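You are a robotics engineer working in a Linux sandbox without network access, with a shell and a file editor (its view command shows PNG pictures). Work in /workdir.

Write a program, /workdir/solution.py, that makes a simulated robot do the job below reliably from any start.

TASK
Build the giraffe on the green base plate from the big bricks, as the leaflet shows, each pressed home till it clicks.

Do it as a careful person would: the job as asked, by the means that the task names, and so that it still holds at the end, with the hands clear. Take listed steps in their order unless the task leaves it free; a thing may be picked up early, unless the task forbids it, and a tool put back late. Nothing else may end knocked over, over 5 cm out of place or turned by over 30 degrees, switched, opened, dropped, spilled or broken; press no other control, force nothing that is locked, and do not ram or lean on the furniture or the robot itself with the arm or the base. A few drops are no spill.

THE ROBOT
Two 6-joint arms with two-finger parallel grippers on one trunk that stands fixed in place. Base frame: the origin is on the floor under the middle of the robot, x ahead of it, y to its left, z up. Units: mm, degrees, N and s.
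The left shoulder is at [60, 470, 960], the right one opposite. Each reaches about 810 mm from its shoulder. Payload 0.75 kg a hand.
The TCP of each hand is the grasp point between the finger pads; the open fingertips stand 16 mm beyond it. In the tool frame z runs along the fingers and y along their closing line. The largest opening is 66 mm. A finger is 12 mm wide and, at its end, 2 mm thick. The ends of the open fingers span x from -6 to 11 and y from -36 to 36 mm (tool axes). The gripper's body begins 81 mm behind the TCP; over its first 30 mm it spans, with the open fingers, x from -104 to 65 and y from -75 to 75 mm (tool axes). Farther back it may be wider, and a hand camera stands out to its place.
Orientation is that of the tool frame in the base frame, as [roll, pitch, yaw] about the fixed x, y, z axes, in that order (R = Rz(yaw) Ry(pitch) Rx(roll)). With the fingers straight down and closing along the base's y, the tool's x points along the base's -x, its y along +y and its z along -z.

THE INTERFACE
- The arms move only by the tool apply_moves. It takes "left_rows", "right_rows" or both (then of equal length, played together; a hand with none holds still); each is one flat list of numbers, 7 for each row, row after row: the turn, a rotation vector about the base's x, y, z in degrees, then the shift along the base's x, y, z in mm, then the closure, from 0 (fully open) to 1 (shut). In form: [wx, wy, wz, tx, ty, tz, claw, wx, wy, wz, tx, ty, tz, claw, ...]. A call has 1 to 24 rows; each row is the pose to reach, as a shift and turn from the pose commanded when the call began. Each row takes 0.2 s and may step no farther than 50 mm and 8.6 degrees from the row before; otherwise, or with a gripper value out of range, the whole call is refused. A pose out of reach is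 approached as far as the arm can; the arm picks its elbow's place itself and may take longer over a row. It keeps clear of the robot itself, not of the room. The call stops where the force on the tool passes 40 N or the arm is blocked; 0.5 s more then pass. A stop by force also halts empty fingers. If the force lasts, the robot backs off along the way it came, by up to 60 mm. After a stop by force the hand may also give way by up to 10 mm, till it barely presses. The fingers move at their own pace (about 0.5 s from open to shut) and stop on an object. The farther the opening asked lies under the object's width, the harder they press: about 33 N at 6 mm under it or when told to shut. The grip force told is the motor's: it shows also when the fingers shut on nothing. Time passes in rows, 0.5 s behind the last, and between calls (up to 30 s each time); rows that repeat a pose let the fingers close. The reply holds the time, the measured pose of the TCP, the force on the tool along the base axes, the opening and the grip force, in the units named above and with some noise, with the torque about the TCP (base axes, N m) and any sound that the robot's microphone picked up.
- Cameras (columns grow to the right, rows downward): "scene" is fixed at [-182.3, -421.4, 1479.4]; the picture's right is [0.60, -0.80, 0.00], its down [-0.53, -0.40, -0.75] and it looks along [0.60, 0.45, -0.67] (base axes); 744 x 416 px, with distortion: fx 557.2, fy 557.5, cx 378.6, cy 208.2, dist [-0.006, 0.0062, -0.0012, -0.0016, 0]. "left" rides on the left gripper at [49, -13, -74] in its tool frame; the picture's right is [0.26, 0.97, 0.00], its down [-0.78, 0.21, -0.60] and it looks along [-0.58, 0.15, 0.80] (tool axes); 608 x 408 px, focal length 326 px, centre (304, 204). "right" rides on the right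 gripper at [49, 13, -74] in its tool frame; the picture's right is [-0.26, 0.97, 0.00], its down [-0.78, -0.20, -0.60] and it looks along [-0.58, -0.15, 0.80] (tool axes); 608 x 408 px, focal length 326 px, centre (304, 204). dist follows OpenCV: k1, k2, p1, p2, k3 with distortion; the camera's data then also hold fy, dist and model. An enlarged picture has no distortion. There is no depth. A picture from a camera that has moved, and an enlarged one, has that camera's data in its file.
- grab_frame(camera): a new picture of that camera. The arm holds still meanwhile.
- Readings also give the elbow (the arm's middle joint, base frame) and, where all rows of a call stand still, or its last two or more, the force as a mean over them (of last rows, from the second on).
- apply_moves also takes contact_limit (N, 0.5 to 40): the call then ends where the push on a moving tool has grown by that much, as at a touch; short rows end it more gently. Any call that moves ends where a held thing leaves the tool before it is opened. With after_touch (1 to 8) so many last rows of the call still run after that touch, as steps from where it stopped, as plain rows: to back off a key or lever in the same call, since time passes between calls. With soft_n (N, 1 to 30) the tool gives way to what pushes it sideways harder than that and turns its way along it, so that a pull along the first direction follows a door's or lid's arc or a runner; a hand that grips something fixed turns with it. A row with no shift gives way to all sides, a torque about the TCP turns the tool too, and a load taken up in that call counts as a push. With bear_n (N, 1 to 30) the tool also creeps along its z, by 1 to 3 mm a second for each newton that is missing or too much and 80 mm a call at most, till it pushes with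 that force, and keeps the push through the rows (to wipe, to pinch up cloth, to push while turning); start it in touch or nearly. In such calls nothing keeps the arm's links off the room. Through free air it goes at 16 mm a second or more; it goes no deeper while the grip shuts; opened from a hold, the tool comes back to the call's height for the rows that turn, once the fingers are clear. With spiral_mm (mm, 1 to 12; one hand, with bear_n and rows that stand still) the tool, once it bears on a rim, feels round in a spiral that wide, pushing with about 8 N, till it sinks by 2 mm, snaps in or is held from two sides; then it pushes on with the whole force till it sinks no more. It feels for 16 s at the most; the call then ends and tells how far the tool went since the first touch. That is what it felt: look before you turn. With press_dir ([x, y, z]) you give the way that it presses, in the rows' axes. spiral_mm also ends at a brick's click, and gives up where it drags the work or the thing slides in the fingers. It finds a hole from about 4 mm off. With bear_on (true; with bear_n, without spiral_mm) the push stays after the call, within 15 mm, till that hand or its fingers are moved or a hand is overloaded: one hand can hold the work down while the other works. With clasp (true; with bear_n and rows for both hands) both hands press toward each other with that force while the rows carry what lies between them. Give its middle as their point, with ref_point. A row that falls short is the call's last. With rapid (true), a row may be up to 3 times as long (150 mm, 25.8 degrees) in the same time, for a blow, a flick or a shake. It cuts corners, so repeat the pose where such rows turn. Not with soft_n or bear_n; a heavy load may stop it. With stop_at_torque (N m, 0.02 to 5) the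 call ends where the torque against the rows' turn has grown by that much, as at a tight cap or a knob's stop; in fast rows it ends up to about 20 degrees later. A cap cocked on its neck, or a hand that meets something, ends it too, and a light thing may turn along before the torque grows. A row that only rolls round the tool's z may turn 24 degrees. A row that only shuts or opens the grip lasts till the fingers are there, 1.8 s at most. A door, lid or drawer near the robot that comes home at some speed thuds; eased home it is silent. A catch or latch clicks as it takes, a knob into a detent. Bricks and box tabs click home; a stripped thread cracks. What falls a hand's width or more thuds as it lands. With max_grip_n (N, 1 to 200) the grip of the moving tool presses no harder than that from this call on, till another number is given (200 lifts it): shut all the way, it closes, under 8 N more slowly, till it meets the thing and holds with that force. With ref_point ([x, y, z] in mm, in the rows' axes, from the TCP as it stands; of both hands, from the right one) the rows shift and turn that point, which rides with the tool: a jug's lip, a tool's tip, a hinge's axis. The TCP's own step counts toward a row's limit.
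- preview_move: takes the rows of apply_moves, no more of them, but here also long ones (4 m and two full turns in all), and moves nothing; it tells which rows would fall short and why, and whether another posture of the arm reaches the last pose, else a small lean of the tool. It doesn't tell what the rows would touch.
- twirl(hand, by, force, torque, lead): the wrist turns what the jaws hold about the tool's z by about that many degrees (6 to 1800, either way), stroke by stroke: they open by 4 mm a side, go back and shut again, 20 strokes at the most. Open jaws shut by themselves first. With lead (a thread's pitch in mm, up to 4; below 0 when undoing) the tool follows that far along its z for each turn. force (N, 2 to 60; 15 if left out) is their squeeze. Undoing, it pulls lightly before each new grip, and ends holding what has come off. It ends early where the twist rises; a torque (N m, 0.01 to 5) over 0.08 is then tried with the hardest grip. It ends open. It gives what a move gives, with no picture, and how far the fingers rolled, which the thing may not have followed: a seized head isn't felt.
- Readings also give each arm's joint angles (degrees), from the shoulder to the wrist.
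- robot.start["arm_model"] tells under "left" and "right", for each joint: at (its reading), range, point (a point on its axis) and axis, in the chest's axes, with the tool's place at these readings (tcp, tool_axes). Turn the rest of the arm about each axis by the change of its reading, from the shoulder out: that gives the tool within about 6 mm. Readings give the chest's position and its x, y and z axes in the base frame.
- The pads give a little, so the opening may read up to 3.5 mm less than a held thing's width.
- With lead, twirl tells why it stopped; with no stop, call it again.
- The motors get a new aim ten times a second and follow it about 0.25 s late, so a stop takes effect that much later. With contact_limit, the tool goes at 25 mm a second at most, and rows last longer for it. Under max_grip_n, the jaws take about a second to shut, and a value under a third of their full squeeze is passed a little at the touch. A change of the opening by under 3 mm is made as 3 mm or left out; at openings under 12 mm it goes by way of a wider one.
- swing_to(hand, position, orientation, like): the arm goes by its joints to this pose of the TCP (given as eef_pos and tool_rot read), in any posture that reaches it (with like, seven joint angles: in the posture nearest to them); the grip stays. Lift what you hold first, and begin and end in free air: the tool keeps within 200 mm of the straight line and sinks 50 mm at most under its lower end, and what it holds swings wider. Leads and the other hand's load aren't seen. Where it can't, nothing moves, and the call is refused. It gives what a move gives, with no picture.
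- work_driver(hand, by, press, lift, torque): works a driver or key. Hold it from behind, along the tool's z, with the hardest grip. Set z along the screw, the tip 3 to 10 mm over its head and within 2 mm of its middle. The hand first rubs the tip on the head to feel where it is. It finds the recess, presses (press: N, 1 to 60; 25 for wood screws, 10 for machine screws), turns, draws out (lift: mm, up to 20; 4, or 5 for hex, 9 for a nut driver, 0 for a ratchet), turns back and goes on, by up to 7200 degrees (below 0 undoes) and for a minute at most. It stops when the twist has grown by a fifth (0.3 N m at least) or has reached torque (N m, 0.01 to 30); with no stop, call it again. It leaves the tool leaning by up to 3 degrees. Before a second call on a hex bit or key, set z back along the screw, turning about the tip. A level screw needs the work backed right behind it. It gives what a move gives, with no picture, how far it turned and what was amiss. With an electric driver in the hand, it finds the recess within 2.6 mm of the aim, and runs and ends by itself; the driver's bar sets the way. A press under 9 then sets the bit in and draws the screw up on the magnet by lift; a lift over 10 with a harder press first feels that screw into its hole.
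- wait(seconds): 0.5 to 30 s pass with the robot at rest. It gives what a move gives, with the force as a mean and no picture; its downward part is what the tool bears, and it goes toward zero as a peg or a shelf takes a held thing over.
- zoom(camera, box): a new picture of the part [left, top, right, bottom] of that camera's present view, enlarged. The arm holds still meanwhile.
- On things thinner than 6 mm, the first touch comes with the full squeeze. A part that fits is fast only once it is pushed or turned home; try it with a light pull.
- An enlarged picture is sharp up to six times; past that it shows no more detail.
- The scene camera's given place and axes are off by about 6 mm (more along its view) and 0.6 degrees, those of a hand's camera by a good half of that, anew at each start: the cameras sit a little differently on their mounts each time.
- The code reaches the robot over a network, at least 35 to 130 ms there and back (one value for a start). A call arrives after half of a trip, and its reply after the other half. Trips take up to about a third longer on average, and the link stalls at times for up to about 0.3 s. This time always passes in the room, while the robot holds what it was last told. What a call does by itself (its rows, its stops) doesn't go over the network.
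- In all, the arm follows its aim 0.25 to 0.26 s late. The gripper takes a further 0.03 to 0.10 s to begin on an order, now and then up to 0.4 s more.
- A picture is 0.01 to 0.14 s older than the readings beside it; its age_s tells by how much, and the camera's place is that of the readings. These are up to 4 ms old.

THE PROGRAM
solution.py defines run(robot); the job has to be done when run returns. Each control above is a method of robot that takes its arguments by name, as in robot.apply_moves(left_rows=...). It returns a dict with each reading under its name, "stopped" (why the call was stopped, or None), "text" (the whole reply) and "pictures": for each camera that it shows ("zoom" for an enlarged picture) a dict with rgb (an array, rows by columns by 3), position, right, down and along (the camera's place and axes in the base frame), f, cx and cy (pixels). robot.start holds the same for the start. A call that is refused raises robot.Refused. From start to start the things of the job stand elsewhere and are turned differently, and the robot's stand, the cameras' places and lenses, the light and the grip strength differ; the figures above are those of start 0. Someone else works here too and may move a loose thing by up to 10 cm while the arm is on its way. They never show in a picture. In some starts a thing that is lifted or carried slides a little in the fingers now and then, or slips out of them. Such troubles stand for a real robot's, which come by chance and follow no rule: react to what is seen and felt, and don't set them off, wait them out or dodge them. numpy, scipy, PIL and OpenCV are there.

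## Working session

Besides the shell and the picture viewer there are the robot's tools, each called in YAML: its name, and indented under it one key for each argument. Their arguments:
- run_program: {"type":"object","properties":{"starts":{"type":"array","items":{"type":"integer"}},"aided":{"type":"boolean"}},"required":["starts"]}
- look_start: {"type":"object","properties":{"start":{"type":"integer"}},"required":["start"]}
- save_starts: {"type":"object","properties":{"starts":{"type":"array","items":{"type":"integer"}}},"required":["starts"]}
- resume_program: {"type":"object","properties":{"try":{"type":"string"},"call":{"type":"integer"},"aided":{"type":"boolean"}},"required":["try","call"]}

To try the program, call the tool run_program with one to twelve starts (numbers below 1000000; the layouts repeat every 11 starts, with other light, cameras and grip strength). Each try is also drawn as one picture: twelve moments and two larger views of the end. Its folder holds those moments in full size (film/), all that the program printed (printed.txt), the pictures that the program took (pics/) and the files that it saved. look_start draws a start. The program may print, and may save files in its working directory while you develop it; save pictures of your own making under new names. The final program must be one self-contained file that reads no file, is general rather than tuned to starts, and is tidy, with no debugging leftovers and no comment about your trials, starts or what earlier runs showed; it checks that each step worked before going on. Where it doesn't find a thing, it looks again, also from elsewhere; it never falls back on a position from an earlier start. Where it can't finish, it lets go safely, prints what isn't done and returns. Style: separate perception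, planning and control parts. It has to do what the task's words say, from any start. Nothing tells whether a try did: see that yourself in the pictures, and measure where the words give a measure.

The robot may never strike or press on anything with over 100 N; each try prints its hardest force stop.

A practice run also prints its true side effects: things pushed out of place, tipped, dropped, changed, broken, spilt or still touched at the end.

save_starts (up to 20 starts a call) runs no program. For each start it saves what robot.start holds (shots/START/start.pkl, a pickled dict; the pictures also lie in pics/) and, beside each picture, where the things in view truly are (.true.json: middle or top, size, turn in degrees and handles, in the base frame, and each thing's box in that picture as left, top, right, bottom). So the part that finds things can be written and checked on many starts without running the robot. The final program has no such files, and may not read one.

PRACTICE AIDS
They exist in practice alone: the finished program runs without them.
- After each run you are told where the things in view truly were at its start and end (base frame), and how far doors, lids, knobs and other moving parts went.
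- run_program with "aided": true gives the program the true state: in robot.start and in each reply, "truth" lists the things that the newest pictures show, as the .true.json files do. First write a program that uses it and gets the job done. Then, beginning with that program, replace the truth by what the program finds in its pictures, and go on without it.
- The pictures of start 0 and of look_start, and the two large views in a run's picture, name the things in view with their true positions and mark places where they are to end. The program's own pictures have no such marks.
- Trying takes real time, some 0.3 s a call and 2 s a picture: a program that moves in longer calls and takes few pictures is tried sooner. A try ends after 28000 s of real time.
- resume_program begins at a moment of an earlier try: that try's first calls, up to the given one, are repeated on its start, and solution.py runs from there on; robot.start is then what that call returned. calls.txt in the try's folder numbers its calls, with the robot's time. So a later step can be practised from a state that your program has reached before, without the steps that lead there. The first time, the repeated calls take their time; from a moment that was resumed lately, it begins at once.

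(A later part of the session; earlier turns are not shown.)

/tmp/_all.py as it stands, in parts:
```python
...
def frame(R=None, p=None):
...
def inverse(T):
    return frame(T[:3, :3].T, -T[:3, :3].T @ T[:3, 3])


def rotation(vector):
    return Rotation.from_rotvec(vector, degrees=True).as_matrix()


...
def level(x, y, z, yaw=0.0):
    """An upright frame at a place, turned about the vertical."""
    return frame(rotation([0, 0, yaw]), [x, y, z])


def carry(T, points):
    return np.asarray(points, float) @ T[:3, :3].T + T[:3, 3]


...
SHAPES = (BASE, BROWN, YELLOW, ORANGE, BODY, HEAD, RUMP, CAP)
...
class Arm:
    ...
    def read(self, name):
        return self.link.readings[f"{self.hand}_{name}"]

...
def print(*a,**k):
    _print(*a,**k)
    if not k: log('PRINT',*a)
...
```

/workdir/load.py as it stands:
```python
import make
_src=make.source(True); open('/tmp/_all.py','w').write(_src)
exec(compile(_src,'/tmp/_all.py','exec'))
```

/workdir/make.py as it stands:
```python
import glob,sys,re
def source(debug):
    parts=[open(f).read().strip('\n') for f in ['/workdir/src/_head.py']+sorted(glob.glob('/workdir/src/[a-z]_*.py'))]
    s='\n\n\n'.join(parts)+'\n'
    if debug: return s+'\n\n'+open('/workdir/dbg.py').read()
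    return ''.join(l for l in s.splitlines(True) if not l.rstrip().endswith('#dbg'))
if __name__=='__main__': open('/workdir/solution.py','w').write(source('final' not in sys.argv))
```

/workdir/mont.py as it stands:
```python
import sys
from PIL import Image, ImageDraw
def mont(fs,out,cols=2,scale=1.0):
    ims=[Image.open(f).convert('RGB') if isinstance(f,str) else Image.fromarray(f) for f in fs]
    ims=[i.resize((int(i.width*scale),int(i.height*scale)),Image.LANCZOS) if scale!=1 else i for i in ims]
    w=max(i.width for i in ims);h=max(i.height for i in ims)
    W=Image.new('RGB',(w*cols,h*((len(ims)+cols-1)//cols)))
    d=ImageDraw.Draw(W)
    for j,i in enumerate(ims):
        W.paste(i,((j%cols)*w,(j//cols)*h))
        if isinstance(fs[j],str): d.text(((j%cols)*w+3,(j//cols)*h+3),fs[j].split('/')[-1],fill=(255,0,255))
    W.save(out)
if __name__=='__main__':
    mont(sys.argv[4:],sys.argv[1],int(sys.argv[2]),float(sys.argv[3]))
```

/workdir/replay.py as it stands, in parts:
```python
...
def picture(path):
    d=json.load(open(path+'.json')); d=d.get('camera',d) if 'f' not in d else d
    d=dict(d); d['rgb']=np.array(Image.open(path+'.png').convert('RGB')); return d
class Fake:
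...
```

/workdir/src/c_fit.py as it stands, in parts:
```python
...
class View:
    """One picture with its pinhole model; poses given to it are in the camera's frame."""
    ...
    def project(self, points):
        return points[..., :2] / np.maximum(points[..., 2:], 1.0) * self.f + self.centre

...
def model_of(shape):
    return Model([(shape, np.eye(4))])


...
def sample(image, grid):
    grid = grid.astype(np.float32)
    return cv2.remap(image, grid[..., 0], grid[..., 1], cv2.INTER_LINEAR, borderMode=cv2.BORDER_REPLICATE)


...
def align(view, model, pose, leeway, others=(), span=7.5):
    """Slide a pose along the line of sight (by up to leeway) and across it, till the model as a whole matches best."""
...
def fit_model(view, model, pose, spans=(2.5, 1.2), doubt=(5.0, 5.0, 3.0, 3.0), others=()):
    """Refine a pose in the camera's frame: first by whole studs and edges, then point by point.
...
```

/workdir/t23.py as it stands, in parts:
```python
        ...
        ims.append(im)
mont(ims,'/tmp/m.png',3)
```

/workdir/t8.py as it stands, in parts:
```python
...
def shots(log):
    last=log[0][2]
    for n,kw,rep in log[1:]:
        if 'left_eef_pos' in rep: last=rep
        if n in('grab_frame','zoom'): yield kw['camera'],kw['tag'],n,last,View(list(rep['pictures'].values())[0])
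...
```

run_program:
  starts: [22,23,24,25,26,28]
  aided: true

```text
start 22: the program ran to its end; ended at 382 s after 253 calls; force stops 0; side effects: none; picture: runs/022_start22/film.png
truly, at the start (base frame, mm): green base plate middle [291.0, 4.0, 735.0], turned 171.0 degrees; brown two-by-two brick middle [409.0, 267.0, 742.0], turned -54.0 degrees; brown two-by-two brick middle [429.0, -48.0, 742.0], turned -115.0 degrees; yellow two-by-two brick middle [512.0, -45.0, 742.0], turned 98.0 degrees; yellow two-by-two brick middle [293.0, 111.0, 742.0], turned -122.0 degrees; yellow two-by-six brick middle [506.0, 256.0, 742.0], turned 76.0 degrees; orange two-by-two sloped brick middle [286.0, -103.0, 742.0], turned -68.0 degrees; orange two-by-two brick middle [411.0, 152.0, 742.0], turned -65.0 degrees; yellow two-by-two brick middle [491.0, -198.0, 742.0], turned 54.0 degrees; orange two-by-two brick middle [312.0, -170.0, 742.0], turned 69.0 degrees; yellow two-by-three brick middle [419.0, 31.0, 742.0], turned -167.0 degrees; brown two-by-two building plate middle [253.0, 265.0, 735.0], turned 81.0 degrees; electric cross screwdriver middle [368.0, 389.0, 889.0], turned 0.0 degrees; way bar (green end pushed in: it drives in; red: o middle [368.0, 384.0, 838.0], slid to 5.0 (shut -5.0, open 5.0); cross screwdriver middle [451.0, 390.0, 831.0], turned 0.0 degrees; electric cross screwdriver shaft middle [368.0, 390.0, 785.0], turned to -0.0 degrees (shut 0.0, open 360.0)
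truly, at the end (base frame, mm): green base plate middle [291.0, 4.0, 735.0], turned 171.0 degrees; brown two-by-two brick middle [558.0, 225.0, 742.0], turned -88.0 degrees; yellow two-by-two brick middle [528.0, -48.0, 742.0], turned 102.0 degrees; yellow two-by-two brick middle [426.0, -16.0, 746.0], turned -72.0 degrees; yellow two-by-six brick middle [255.0, -51.0, 749.0], turned 124.0 degrees; orange two-by-two sloped brick middle [339.0, -58.0, 748.0], turned 4.0 degrees; orange two-by-two brick middle [303.0, -5.0, 752.0], turned 40.0 degrees; yellow two-by-two brick middle [550.0, -170.0, 746.0], turned -21.0 degrees; orange two-by-two brick middle [472.0, -172.0, 742.0], turned 115.0 degrees; yellow two-by-three brick middle [494.0, -69.0, 747.0], turned -98.0 degrees; electric cross screwdriver middle [367.0, 391.0, 889.0], turned 0.0 degrees; way bar (green end pushed in: it drives in; red: o middle [367.0, 386.0, 839.0], slid to 5.0 (shut -5.0, open 5.0); cross screwdriver middle [451.0, 390.0, 831.0], turned 0.0 degrees; electric cross screwdriver shaft middle [367.0, 390.0, 785.0], turned to 0.0 degrees (shut 0.0, open 360.0); tool block middle [410.0, 390.0, 765.0], turned 0.0 degrees; flower badge middle [260.0, 485.0, 736.0], turned -90.0 degrees
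truly, parts that move: way bar (green end pushed in: it drives in; red: o slides from -5 (shut) to 5 (open) mm: 5 at the start, 5 to 5 on the way, 5 at the end; electric cross screwdriver shaft turns from 0 (shut) to 360 (open) degrees: -0 at the start, -0 to -0 on the way, 0 at the end

start 23: the program ran to its end; ended at 377 s after 228 calls; force stops 0; side effects: none; picture: runs/022_start23/film.png
truly, at the start (base frame, mm): green base plate middle [294.0, 68.0, 735.0], turned 32.0 degrees; brown two-by-two brick middle [479.0, 140.0, 742.0], turned -58.0 degrees; brown two-by-two brick middle [344.0, -156.0, 742.0], turned -91.0 degrees; yellow two-by-two brick middle [463.0, -109.0, 742.0], turned 77.0 degrees; yellow two-by-two brick middle [402.0, 213.0, 742.0], turned -99.0 degrees; yellow two-by-six brick middle [461.0, 239.0, 742.0], turned 84.0 degrees; orange two-by-two sloped brick middle [440.0, 8.0, 742.0], turned -69.0 degrees; orange two-by-two brick middle [413.0, 138.0, 742.0], turned -101.0 degrees; yellow two-by-two brick middle [494.0, -204.0, 742.0], turned 111.0 degrees; orange two-by-two brick middle [525.0, -120.0, 742.0], turned 76.0 degrees; yellow two-by-three brick middle [525.0, -38.0, 742.0], turned 108.0 degrees; brown two-by-two building plate middle [398.0, 277.0, 735.0], turned 55.0 degrees; electric cross screwdriver middle [368.0, 389.0, 889.0], turned 0.0 degrees; way bar (green end pushed in: it drives in; red: o middle [368.0, 384.0, 838.0], slid to 5.0 (shut -5.0, open 5.0); cross screwdriver middle [451.0, 390.0, 831.0], turned 0.0 degrees; electric cross screwdriver shaft middle [368.0, 390.0, 785.0], turned to -0.0 degrees (shut 0.0, open 360.0)
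truly, at the end (base frame, mm): green base plate middle [294.0, 68.0, 735.0], turned 32.0 degrees; brown two-by-two brick middle [343.0, 84.0, 752.0], turned 92.0 degrees; brown two-by-two brick middle [340.0, 17.0, 745.0], turned -24.0 degrees; yellow two-by-two brick middle [535.0, -108.0, 742.0], turned 77.0 degrees; yellow two-by-two brick middle [385.0, 229.0, 746.0], turned -41.0 degrees; yellow two-by-six brick middle [553.0, 198.0, 742.0], turned 125.0 degrees; orange two-by-two sloped brick middle [440.0, 8.0, 742.0], turned -69.0 degrees; orange two-by-two brick middle [440.0, 112.0, 742.0], turned -125.0 degrees; yellow two-by-two brick middle [375.0, -139.0, 742.0], turned 15.0 degrees; orange two-by-two brick middle [553.0, -67.0, 746.0], turned 98.0 degrees; yellow two-by-three brick middle [524.0, -35.0, 742.0], turned 108.0 degrees; brown two-by-two building plate middle [288.0, -4.0, 740.0], turned -39.0 degrees; electric cross screwdriver middle [368.0, 389.0, 889.0], turned 0.0 degrees; cross screwdriver middle [451.0, 390.0, 831.0], turned 0.0 degrees; tool block middle [410.0, 390.0, 765.0], turned 0.0 degrees; fittings block middle [420.0, 485.0, 742.0], turned -90.0 degrees
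truly, parts that move: way bar (green end pushed in: it drives in; red: o slides from -5 (shut) to 5 (open) mm: 5 at the start, 5 to 5 on the way, 5 at the end; electric cross screwdriver shaft turns from 0 (shut) to 360 (open) degrees: -0 at the start, -0 to -0 on the way, -0 at the end

start 24: the program ran to its end; ended at 285 s after 197 calls; force stops 0; side effects: none; picture: runs/022_start24/film.png
truly, at the start (base frame, mm): green base plate middle [406.0, 101.0, 735.0], turned 126.0 degrees; brown two-by-two brick middle [453.0, 344.0, 742.0], turned -89.0 degrees; brown two-by-two brick middle [387.0, -23.0, 742.0], turned -51.0 degrees; yellow two-by-two brick middle [556.0, -47.0, 742.0], turned 111.0 degrees; yellow two-by-two brick middle [563.0, 134.0, 742.0], turned -88.0 degrees; yellow two-by-six brick middle [547.0, 280.0, 742.0], turned 118.0 degrees; orange two-by-two sloped brick middle [408.0, -85.0, 742.0], turned -82.0 degrees; orange two-by-two brick middle [366.0, 246.0, 742.0], turned -70.0 degrees; yellow two-by-two brick middle [572.0, -114.0, 742.0], turned 66.0 degrees; orange two-by-two brick middle [424.0, -138.0, 742.0], turned 75.0 degrees; yellow two-by-three brick middle [533.0, 17.0, 742.0], turned 45.0 degrees; brown two-by-two building plate middle [459.0, 242.0, 735.0], turned 119.0 degrees; electric cross screwdriver middle [418.0, 439.0, 889.0], turned 0.0 degrees; way bar (green end pushed in: it drives in; red: o middle [418.0, 434.0, 838.0], slid to 5.0 (shut -5.0, open 5.0); cross screwdriver middle [501.0, 440.0, 831.0], turned 0.0 degrees; electric cross screwdriver shaft middle [418.0, 440.0, 785.0], turned to -0.0 degrees (shut 0.0, open 360.0)
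truly, at the end (base frame, mm): green base plate middle [405.0, 101.0, 735.0], turned 126.0 degrees; brown two-by-two brick middle [351.0, 34.0, 742.0], turned -43.0 degrees; brown two-by-two brick middle [442.0, -40.0, 746.0], turned 154.0 degrees; yellow two-by-two brick middle [556.0, -47.0, 742.0], turned 111.0 degrees; yellow two-by-two brick middle [563.0, 134.0, 742.0], turned -88.0 degrees; yellow two-by-six brick middle [595.0, 219.0, 742.0], turned 101.0 degrees; orange two-by-two sloped brick middle [438.0, -80.0, 746.0], turned -10.0 degrees; orange two-by-two brick middle [447.0, 65.0, 752.0], turned -99.0 degrees; yellow two-by-two brick middle [572.0, -114.0, 742.0], turned 66.0 degrees; orange two-by-two brick middle [383.0, 46.0, 756.0], turned 127.0 degrees; yellow two-by-three brick middle [533.0, 17.0, 742.0], turned 45.0 degrees; brown two-by-two building plate middle [551.0, 243.0, 735.0], turned 100.0 degrees; electric cross screwdriver middle [418.0, 439.0, 889.0], turned 0.0 degrees; way bar (green end pushed in: it drives in; red: o middle [418.0, 434.0, 838.0], slid to 5.0 (shut -5.0, open 5.0); cross screwdriver middle [501.0, 440.0, 831.0], turned 0.0 degrees; electric cross screwdriver shaft middle [418.0, 440.0, 785.0], turned to -0.0 degrees (shut 0.0, open 360.0)
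truly, parts that move: way bar (green end pushed in: it drives in; red: o slides from -5 (shut) to 5 (open) mm: 5 at the start, 5 to 5 on the way, 5 at the end; electric cross screwdriver shaft turns from 0 (shut) to 360 (open) degrees: -0 at the start, -0 to -0 on the way, -0 at the end

start 25: the program ran to its end; ended at 288 s after 199 calls; force stops 0; side effects: cd tools power was pushed out of place; picture: runs/022_start25/film.png
truly, at the start (base frame, mm): green base plate middle [423.0, 33.0, 735.0], turned 77.0 degrees; brown two-by-two brick middle [466.0, 295.0, 742.0], turned -69.0 degrees; brown two-by-two brick middle [317.0, -20.0, 742.0], turned -89.0 degrees; yellow two-by-two brick middle [557.0, -88.0, 742.0], turned 98.0 degrees; yellow two-by-two brick middle [547.0, 129.0, 742.0], turned -88.0 degrees; yellow two-by-six brick middle [536.0, 244.0, 742.0], turned 79.0 degrees; orange two-by-two sloped brick middle [324.0, -85.0, 742.0], turned -90.0 degrees; orange two-by-two brick middle [399.0, 150.0, 742.0], turned -110.0 degrees; yellow two-by-two brick middle [585.0, -146.0, 742.0], turned 120.0 degrees; orange two-by-two brick middle [484.0, -185.0, 742.0], turned 112.0 degrees; yellow two-by-three brick middle [551.0, 42.0, 742.0], turned -82.0 degrees; brown two-by-two building plate middle [474.0, 213.0, 735.0], turned 120.0 degrees; electric cross screwdriver middle [418.0, 389.0, 889.0], turned 0.0 degrees; way bar (green end pushed in: it drives in; red: o middle [418.0, 384.0, 838.0], slid to 5.0 (shut -5.0, open 5.0); cross screwdriver middle [501.0, 390.0, 831.0], turned 0.0 degrees; electric cross screwdriver shaft middle [417.0, 390.0, 785.0], turned to -0.0 degrees (shut 0.0, open 360.0)
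truly, at the end (base frame, mm): green base plate middle [423.0, 33.0, 735.0], turned 77.0 degrees; brown two-by-two brick middle [588.0, 322.0, 742.0], turned -139.0 degrees; brown two-by-two brick middle [380.0, -50.0, 746.0], turned -174.0 degrees; yellow two-by-two brick middle [557.0, -88.0, 742.0], turned 98.0 degrees; yellow two-by-two brick middle [547.0, 129.0, 742.0], turned -88.0 degrees; yellow two-by-six brick middle [552.0, 192.0, 742.0], turned 158.0 degrees; orange two-by-two sloped brick middle [347.0, -12.0, 746.0], turned -21.0 degrees; orange two-by-two brick middle [469.0, 101.0, 746.0], turned -142.0 degrees; orange two-by-two brick middle [401.0, 7.0, 752.0], turned 89.0 degrees; yellow two-by-three brick middle [551.0, 42.0, 742.0], turned -82.0 degrees; brown two-by-two building plate middle [451.0, 59.0, 746.0], turned -35.0 degrees; leaflet middle [740.0, 127.0, 863.0], turned -104.0 degrees; electric cross screwdriver middle [414.0, 391.0, 889.0], turned -78.0 degrees; way bar (green end pushed in: it drives in; red: o middle [410.0, 390.0, 838.0], slid to 5.0 (shut -5.0, open 5.0); cross screwdriver middle [500.0, 389.0, 831.0], turned 0.0 degrees; electric cross screwdriver shaft middle [416.0, 390.0, 785.0], turned to -0.8 degrees (shut 0.0, open 360.0)
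truly, parts that move: way bar (green end pushed in: it drives in; red: o slides from -5 (shut) to 5 (open) mm: 5 at the start, 5 to 5 on the way, 5 at the end; electric cross screwdriver shaft turns from 0 (shut) to 360 (open) degrees: -0 at the start, -0.8 to -0 on the way, -0.8 at the end

start 26: the program ran to its end; ended at 333 s after 228 calls; force stops 0; side effects: none; picture: runs/022_start26/film.png
truly, at the start (base frame, mm): green base plate middle [440.0, 114.0, 735.0], turned -80.0 degrees; brown two-by-two brick middle [513.0, 342.0, 742.0], turned -114.0 degrees; brown two-by-two brick middle [318.0, 50.0, 742.0], turned -109.0 degrees; yellow two-by-two brick middle [546.0, -10.0, 742.0], turned 79.0 degrees; yellow two-by-two brick middle [376.0, 232.0, 742.0], turned -72.0 degrees; yellow two-by-six brick middle [562.0, 234.0, 742.0], turned 103.0 degrees; orange two-by-two sloped brick middle [445.0, -46.0, 742.0], turned -72.0 degrees; orange two-by-two brick middle [490.0, 219.0, 742.0], turned -99.0 degrees; yellow two-by-two brick middle [509.0, -108.0, 742.0], turned 83.0 degrees; orange two-by-two brick middle [558.0, 57.0, 742.0], turned 109.0 degrees; yellow two-by-three brick middle [288.0, 151.0, 742.0], turned 4.0 degrees; brown two-by-two building plate middle [288.0, 289.0, 735.0], turned 102.0 degrees; electric cross screwdriver middle [418.0, 489.0, 889.0], turned 0.0 degrees; way bar (green end pushed in: it drives in; red: o middle [418.0, 484.0, 838.0], slid to 5.0 (shut -5.0, open 5.0); cross screwdriver middle [501.0, 490.0, 831.0], turned 0.0 degrees; electric cross screwdriver shaft middle [418.0, 490.0, 785.0], turned to -0.0 degrees (shut 0.0, open 360.0)
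truly, at the end (base frame, mm): green base plate middle [440.0, 114.0, 735.0], turned -80.0 degrees; brown two-by-two brick middle [607.0, 393.0, 742.0], turned -117.0 degrees; brown two-by-two brick middle [356.0, -15.0, 742.0], turned -39.0 degrees; yellow two-by-two brick middle [546.0, -10.0, 742.0], turned 79.0 degrees; yellow two-by-two brick middle [455.0, 81.0, 755.0], turned -172.0 degrees; yellow two-by-six brick middle [589.0, 208.0, 746.0], turned 32.0 degrees; orange two-by-two sloped brick middle [511.0, 21.0, 736.0], turned 47.0 degrees; orange two-by-two brick middle [461.0, 167.0, 752.0], turned -135.0 degrees; yellow two-by-two brick middle [568.0, -57.0, 742.0], turned -46.0 degrees; orange two-by-two brick middle [558.0, 57.0, 742.0], turned 109.0 degrees; yellow two-by-three brick middle [295.0, 172.0, 746.0], turned -47.0 degrees; brown two-by-two building plate middle [424.0, 86.0, 746.0], turned 37.0 degrees; electric cross screwdriver middle [418.0, 489.0, 889.0], turned 0.0 degrees; cross screwdriver middle [501.0, 490.0, 831.0], turned 0.0 degrees; tool block middle [460.0, 490.0, 765.0], turned 0.0 degrees; flower badge middle [310.0, 585.0, 736.0], turned -90.0 degrees
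truly, parts that move: way bar (green end pushed in: it drives in; red: o slides from -5 (shut) to 5 (open) mm: 5 at the start, 5 to 5 on the way, 5 at the end; electric cross screwdriver shaft turns from 0 (shut) to 360 (open) degrees: -0 at the start, -0 to -0 on the way, -0 at the end

start 28: the program crashed; ended at 120 s after 96 calls; force stops 0; side effects: giraffe is still touched; giraffe is still touched; picture: runs/022_start28/film.png
truly, at the start (base frame, mm): green base plate middle [402.0, 198.0, 735.0], turned -175.0 degrees; brown two-by-two brick middle [319.0, 311.0, 742.0], turned -81.0 degrees; brown two-by-two brick middle [526.0, 53.0, 742.0], turned -84.0 degrees; yellow two-by-two brick middle [452.0, 108.0, 742.0], turned 83.0 degrees; yellow two-by-two brick middle [584.0, 195.0, 742.0], turned -89.0 degrees; yellow two-by-six brick middle [513.0, 249.0, 742.0], turned 82.0 degrees; orange two-by-two sloped brick middle [444.0, 20.0, 742.0], turned -126.0 degrees; orange two-by-two brick middle [291.0, 216.0, 742.0], turned -84.0 degrees; yellow two-by-two brick middle [389.0, -86.0, 742.0], turned 117.0 degrees; orange two-by-two brick middle [539.0, -33.0, 742.0], turned 73.0 degrees; yellow two-by-three brick middle [368.0, 112.0, 742.0], turned -2.0 degrees; brown two-by-two building plate middle [506.0, 359.0, 735.0], turned 98.0 degrees; electric cross screwdriver middle [418.0, 489.0, 889.0], turned 0.0 degrees; way bar (green end pushed in: it drives in; red: o middle [418.0, 484.0, 838.0], slid to 5.0 (shut -5.0, open 5.0); cross screwdriver middle [501.0, 490.0, 831.0], turned 0.0 degrees; electric cross screwdriver shaft middle [417.0, 490.0, 785.0], turned to -0.0 degrees (shut 0.0, open 360.0)
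truly, at the end (base frame, mm): green base plate middle [402.0, 198.0, 735.0], turned -175.0 degrees; brown two-by-two brick middle [319.0, 311.0, 742.0], turned -81.0 degrees; brown two-by-two brick middle [526.0, 53.0, 742.0], turned -84.0 degrees; yellow two-by-two brick middle [452.0, 108.0, 742.0], turned 83.0 degrees; yellow two-by-two brick middle [584.0, 195.0, 742.0], turned -89.0 degrees; yellow two-by-six brick middle [513.0, 249.0, 742.0], turned 82.0 degrees; orange two-by-two sloped brick middle [444.0, 20.0, 742.0], turned -126.0 degrees; orange two-by-two brick middle [319.0, 403.0, 1041.0], turned -90.0 degrees; yellow two-by-two brick middle [387.0, -88.0, 782.0], turned 117.0 degrees; orange two-by-two brick middle [539.0, -33.0, 742.0], turned 73.0 degrees; yellow two-by-three brick middle [368.0, 112.0, 742.0], turned -2.0 degrees; brown two-by-two building plate middle [506.0, 359.0, 735.0], turned 98.0 degrees; electric cross screwdriver middle [418.0, 489.0, 889.0], turned 0.0 degrees; way bar (green end pushed in: it drives in; red: o middle [418.0, 484.0, 838.0], slid to 5.0 (shut -5.0, open 5.0); cross screwdriver middle [501.0, 490.0, 831.0], turned 0.0 degrees; tool block middle [460.0, 490.0, 765.0], turned 0.0 degrees
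truly, parts that move: way bar (green end pushed in: it drives in; red: o slides from -5 (shut) to 5 (open) mm: 5 at the start, 5 to 5 on the way, 5 at the end; electric cross screwdriver shaft turns from 0 (shut) to 360 (open) degrees: -0 at the start, -0 to -0 on the way, -0 at the end
Traceback (most recent call last):
  File "solution.py", line 2007, in run
    H.travel(g.hand,T); arm.grip(OPENING); site.load=None
    ~~~~~~~~^^^^^^^^^^
  File "solution.py", line 1521, in travel
    self.move(hand, T)
    ~~~~~~~~~^^^^^^^^^
  File "solution.py", line 1506, in move
    way = self.planner.route(hand, arm.pose, T, arm.gap)
  File "solution.py", line 1309, in route
    log("  route", hand, round(best[0]))  #dbg
                         ~~~~~^^^^^^^^^
OverflowError: cannot convert float infinity to integer
```

```bash
cd /workdir && sed -i 's/log("  route", hand, round(best\[0\]))/log("  route", hand, best[0] \/\/ 1)/' src/j_plan.py && cat > drops.py <<'E'
import glob,pickle,replay
def samples():
    out=[]
    for f in sorted(glob.glob('/workdir/runs/022_*/shots.pkl')):
        R=replay.Fake(f[:-10])
        for d in pickle.load(open(f,'rb')): out.append(dict(d,pic=R.bynum[d['n']],zpic=R.bynum[d['nz']],run=f[-12:-10]))
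    return out
E
python - <<'E'
from drops import *
from mont import mont
import cv2,numpy as np
S=samples(); print(len(S)); ims=[]
for i,d in enumerate(S):
    if d['truth']['tilt']>5:
        im=replay.picture(d['zpic'])['rgb'][:,100:508].copy(); im=cv2.resize(im,(220,220),interpolation=cv2.INTER_AREA)
        cv2.putText(im,'%d t%d z%d'%(i,d['truth']['tilt'],d['truth']['foot_top_z'][0]),(2,14),0,0.5,(255,0,255),1); ims.append(im)
print(len(ims)); mont(ims[:56],'/tmp/m.png',8)
E
```

```text
62
38
```

View /tmp/m.png

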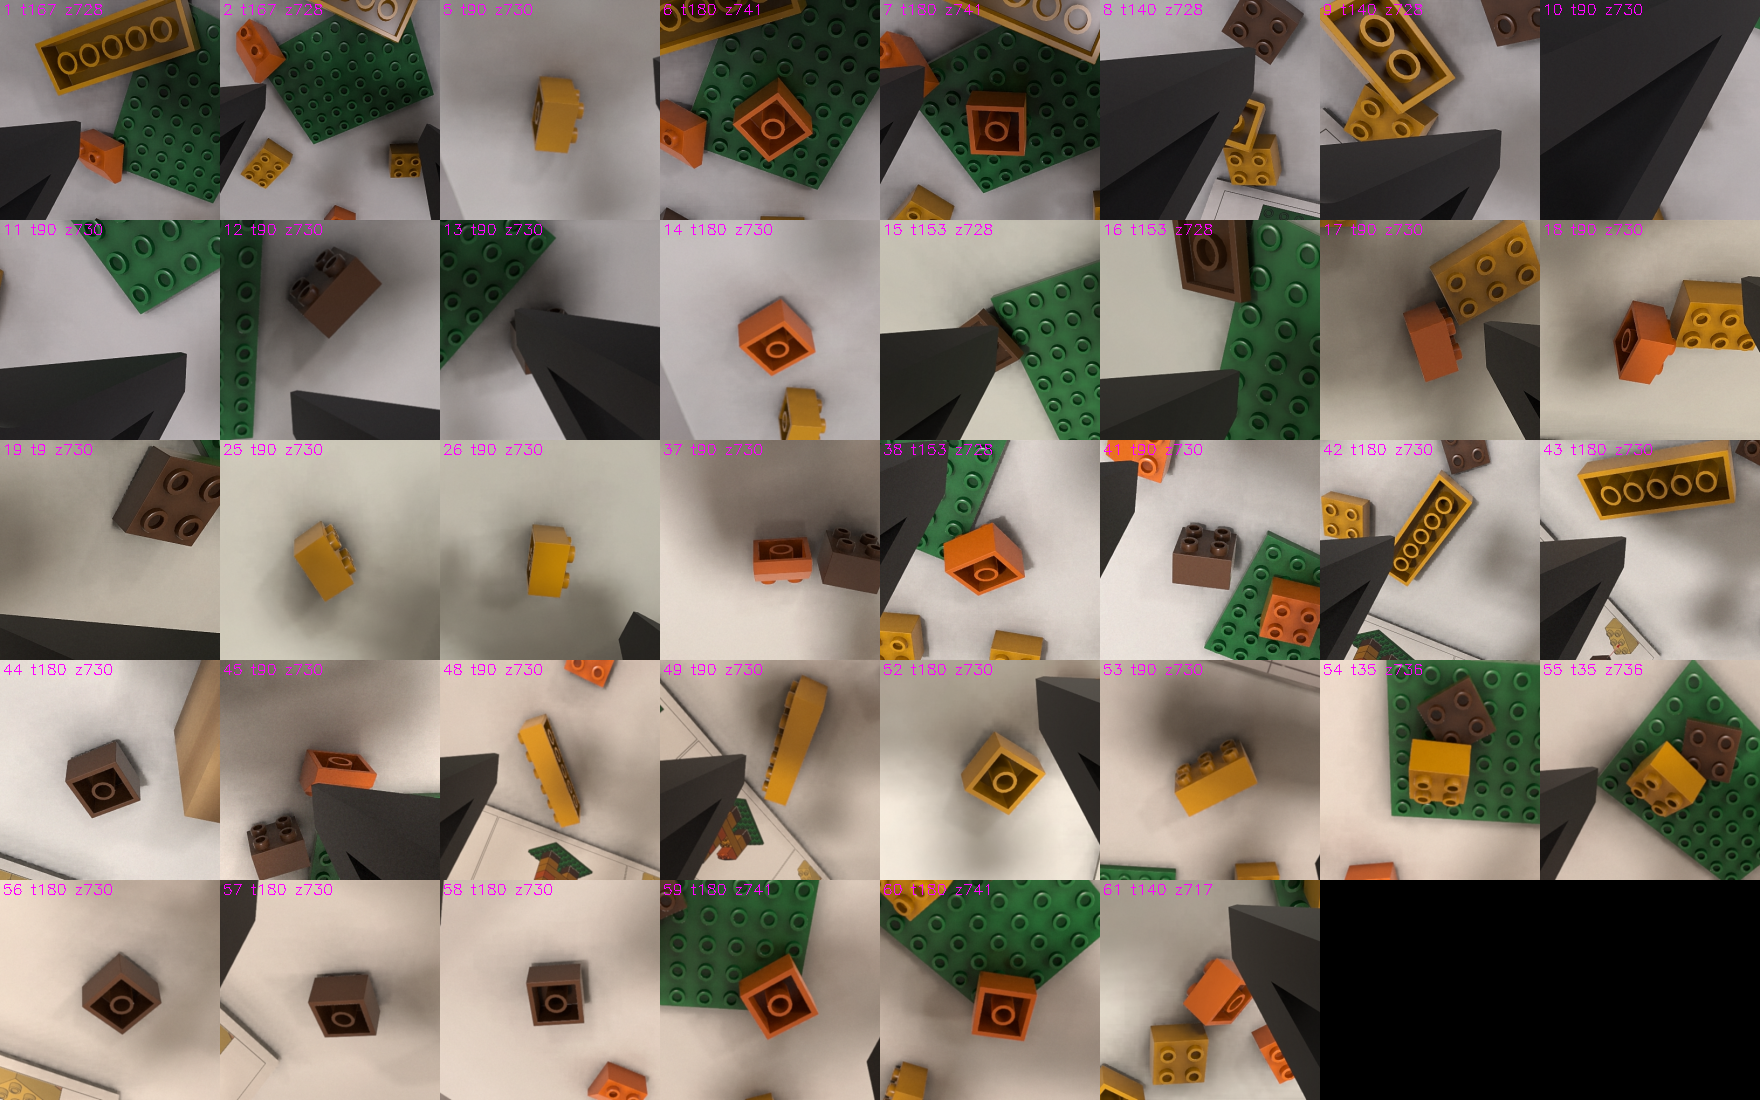

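```bash
cd /workdir && cat > t29.py <<'E'
from drops import *
from mont import mont
exec(open('load.py').read())
S=samples(); ims=[]
for i in (7,43,58,59,52):
    d=S[i]; v=View(replay.picture(d['zpic'])); v.blocked=np.unpackbits(d['zblocked']).reshape(v.blocked.shape).astype(bool)
    sh=SHAPES[d['shape']]; t=d['truth']; c=np.array(t['centre'])-[0,0,730-d['table']]; best=None
    for yaw in range(0,int(sh.period),10):
        P=level(*c,yaw)@frame(rotation([180,0,0]))@level(0,0,-11.8)
        g=align(v,model_of(sh),inverse(d['camera'])@P,4.,span=10); f=fit_model(v,model_of(sh),g)
        if best is None or f.score>best.score: best=f
    k=10; xs=np.arange(-sh.half[0]-3,sh.half[0]+3,1/k); ys=np.arange(-19,19,1/k); X,Y=np.meshgrid(xs,ys)
    im=sample(v.rgb,v.project(carry(best.pose,np.dstack([X,Y,0*X]))))
    lin=(im.astype(float)+12).sum(2)**2.4
    cx=0 if len(sh.studs)!=6 else 8
    r=np.hypot(X-cx,Y); prof=np.array([np.median(lin[(r>a)&(r<a+0.1)]) for a in np.arange(3,8,0.1)]); dp=np.gradient(prof)
    py=np.median(lin[:,np.abs(xs)<10],1); dy=np.gradient(py)
    print(i,round(best.score,2),'tube',3.05+0.1*dp.argmax(),3.05+0.1*dp.argmin(),'wall',ys[(ys>11)&(ys<14.8)][np.abs(dy[(ys>11)&(ys<14.8)]).argmax()],ys[(ys<-11)&(ys>-14.8)][np.abs(dy[(ys<-11)&(ys>-14.8)]).argmax()])
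    ims.append(im[:,:380])
mont(ims,'/tmp/m.png',5,0.8)
E
python t29.py
```

```text
7 0.91 tube 4.75 6.45 wall 12.900000000000453 -12.799999999999912
43 0.75 tube 4.65 4.95 wall 14.000000000000469 -12.799999999999912
58 0.91 tube 4.75 6.45 wall 12.900000000000453 -12.69999999999991
59 0.93 tube 4.75 6.45 wall 12.900000000000453 -12.799999999999912
52 0.93 tube 4.75 6.45 wall 12.900000000000453 -12.799999999999912
```

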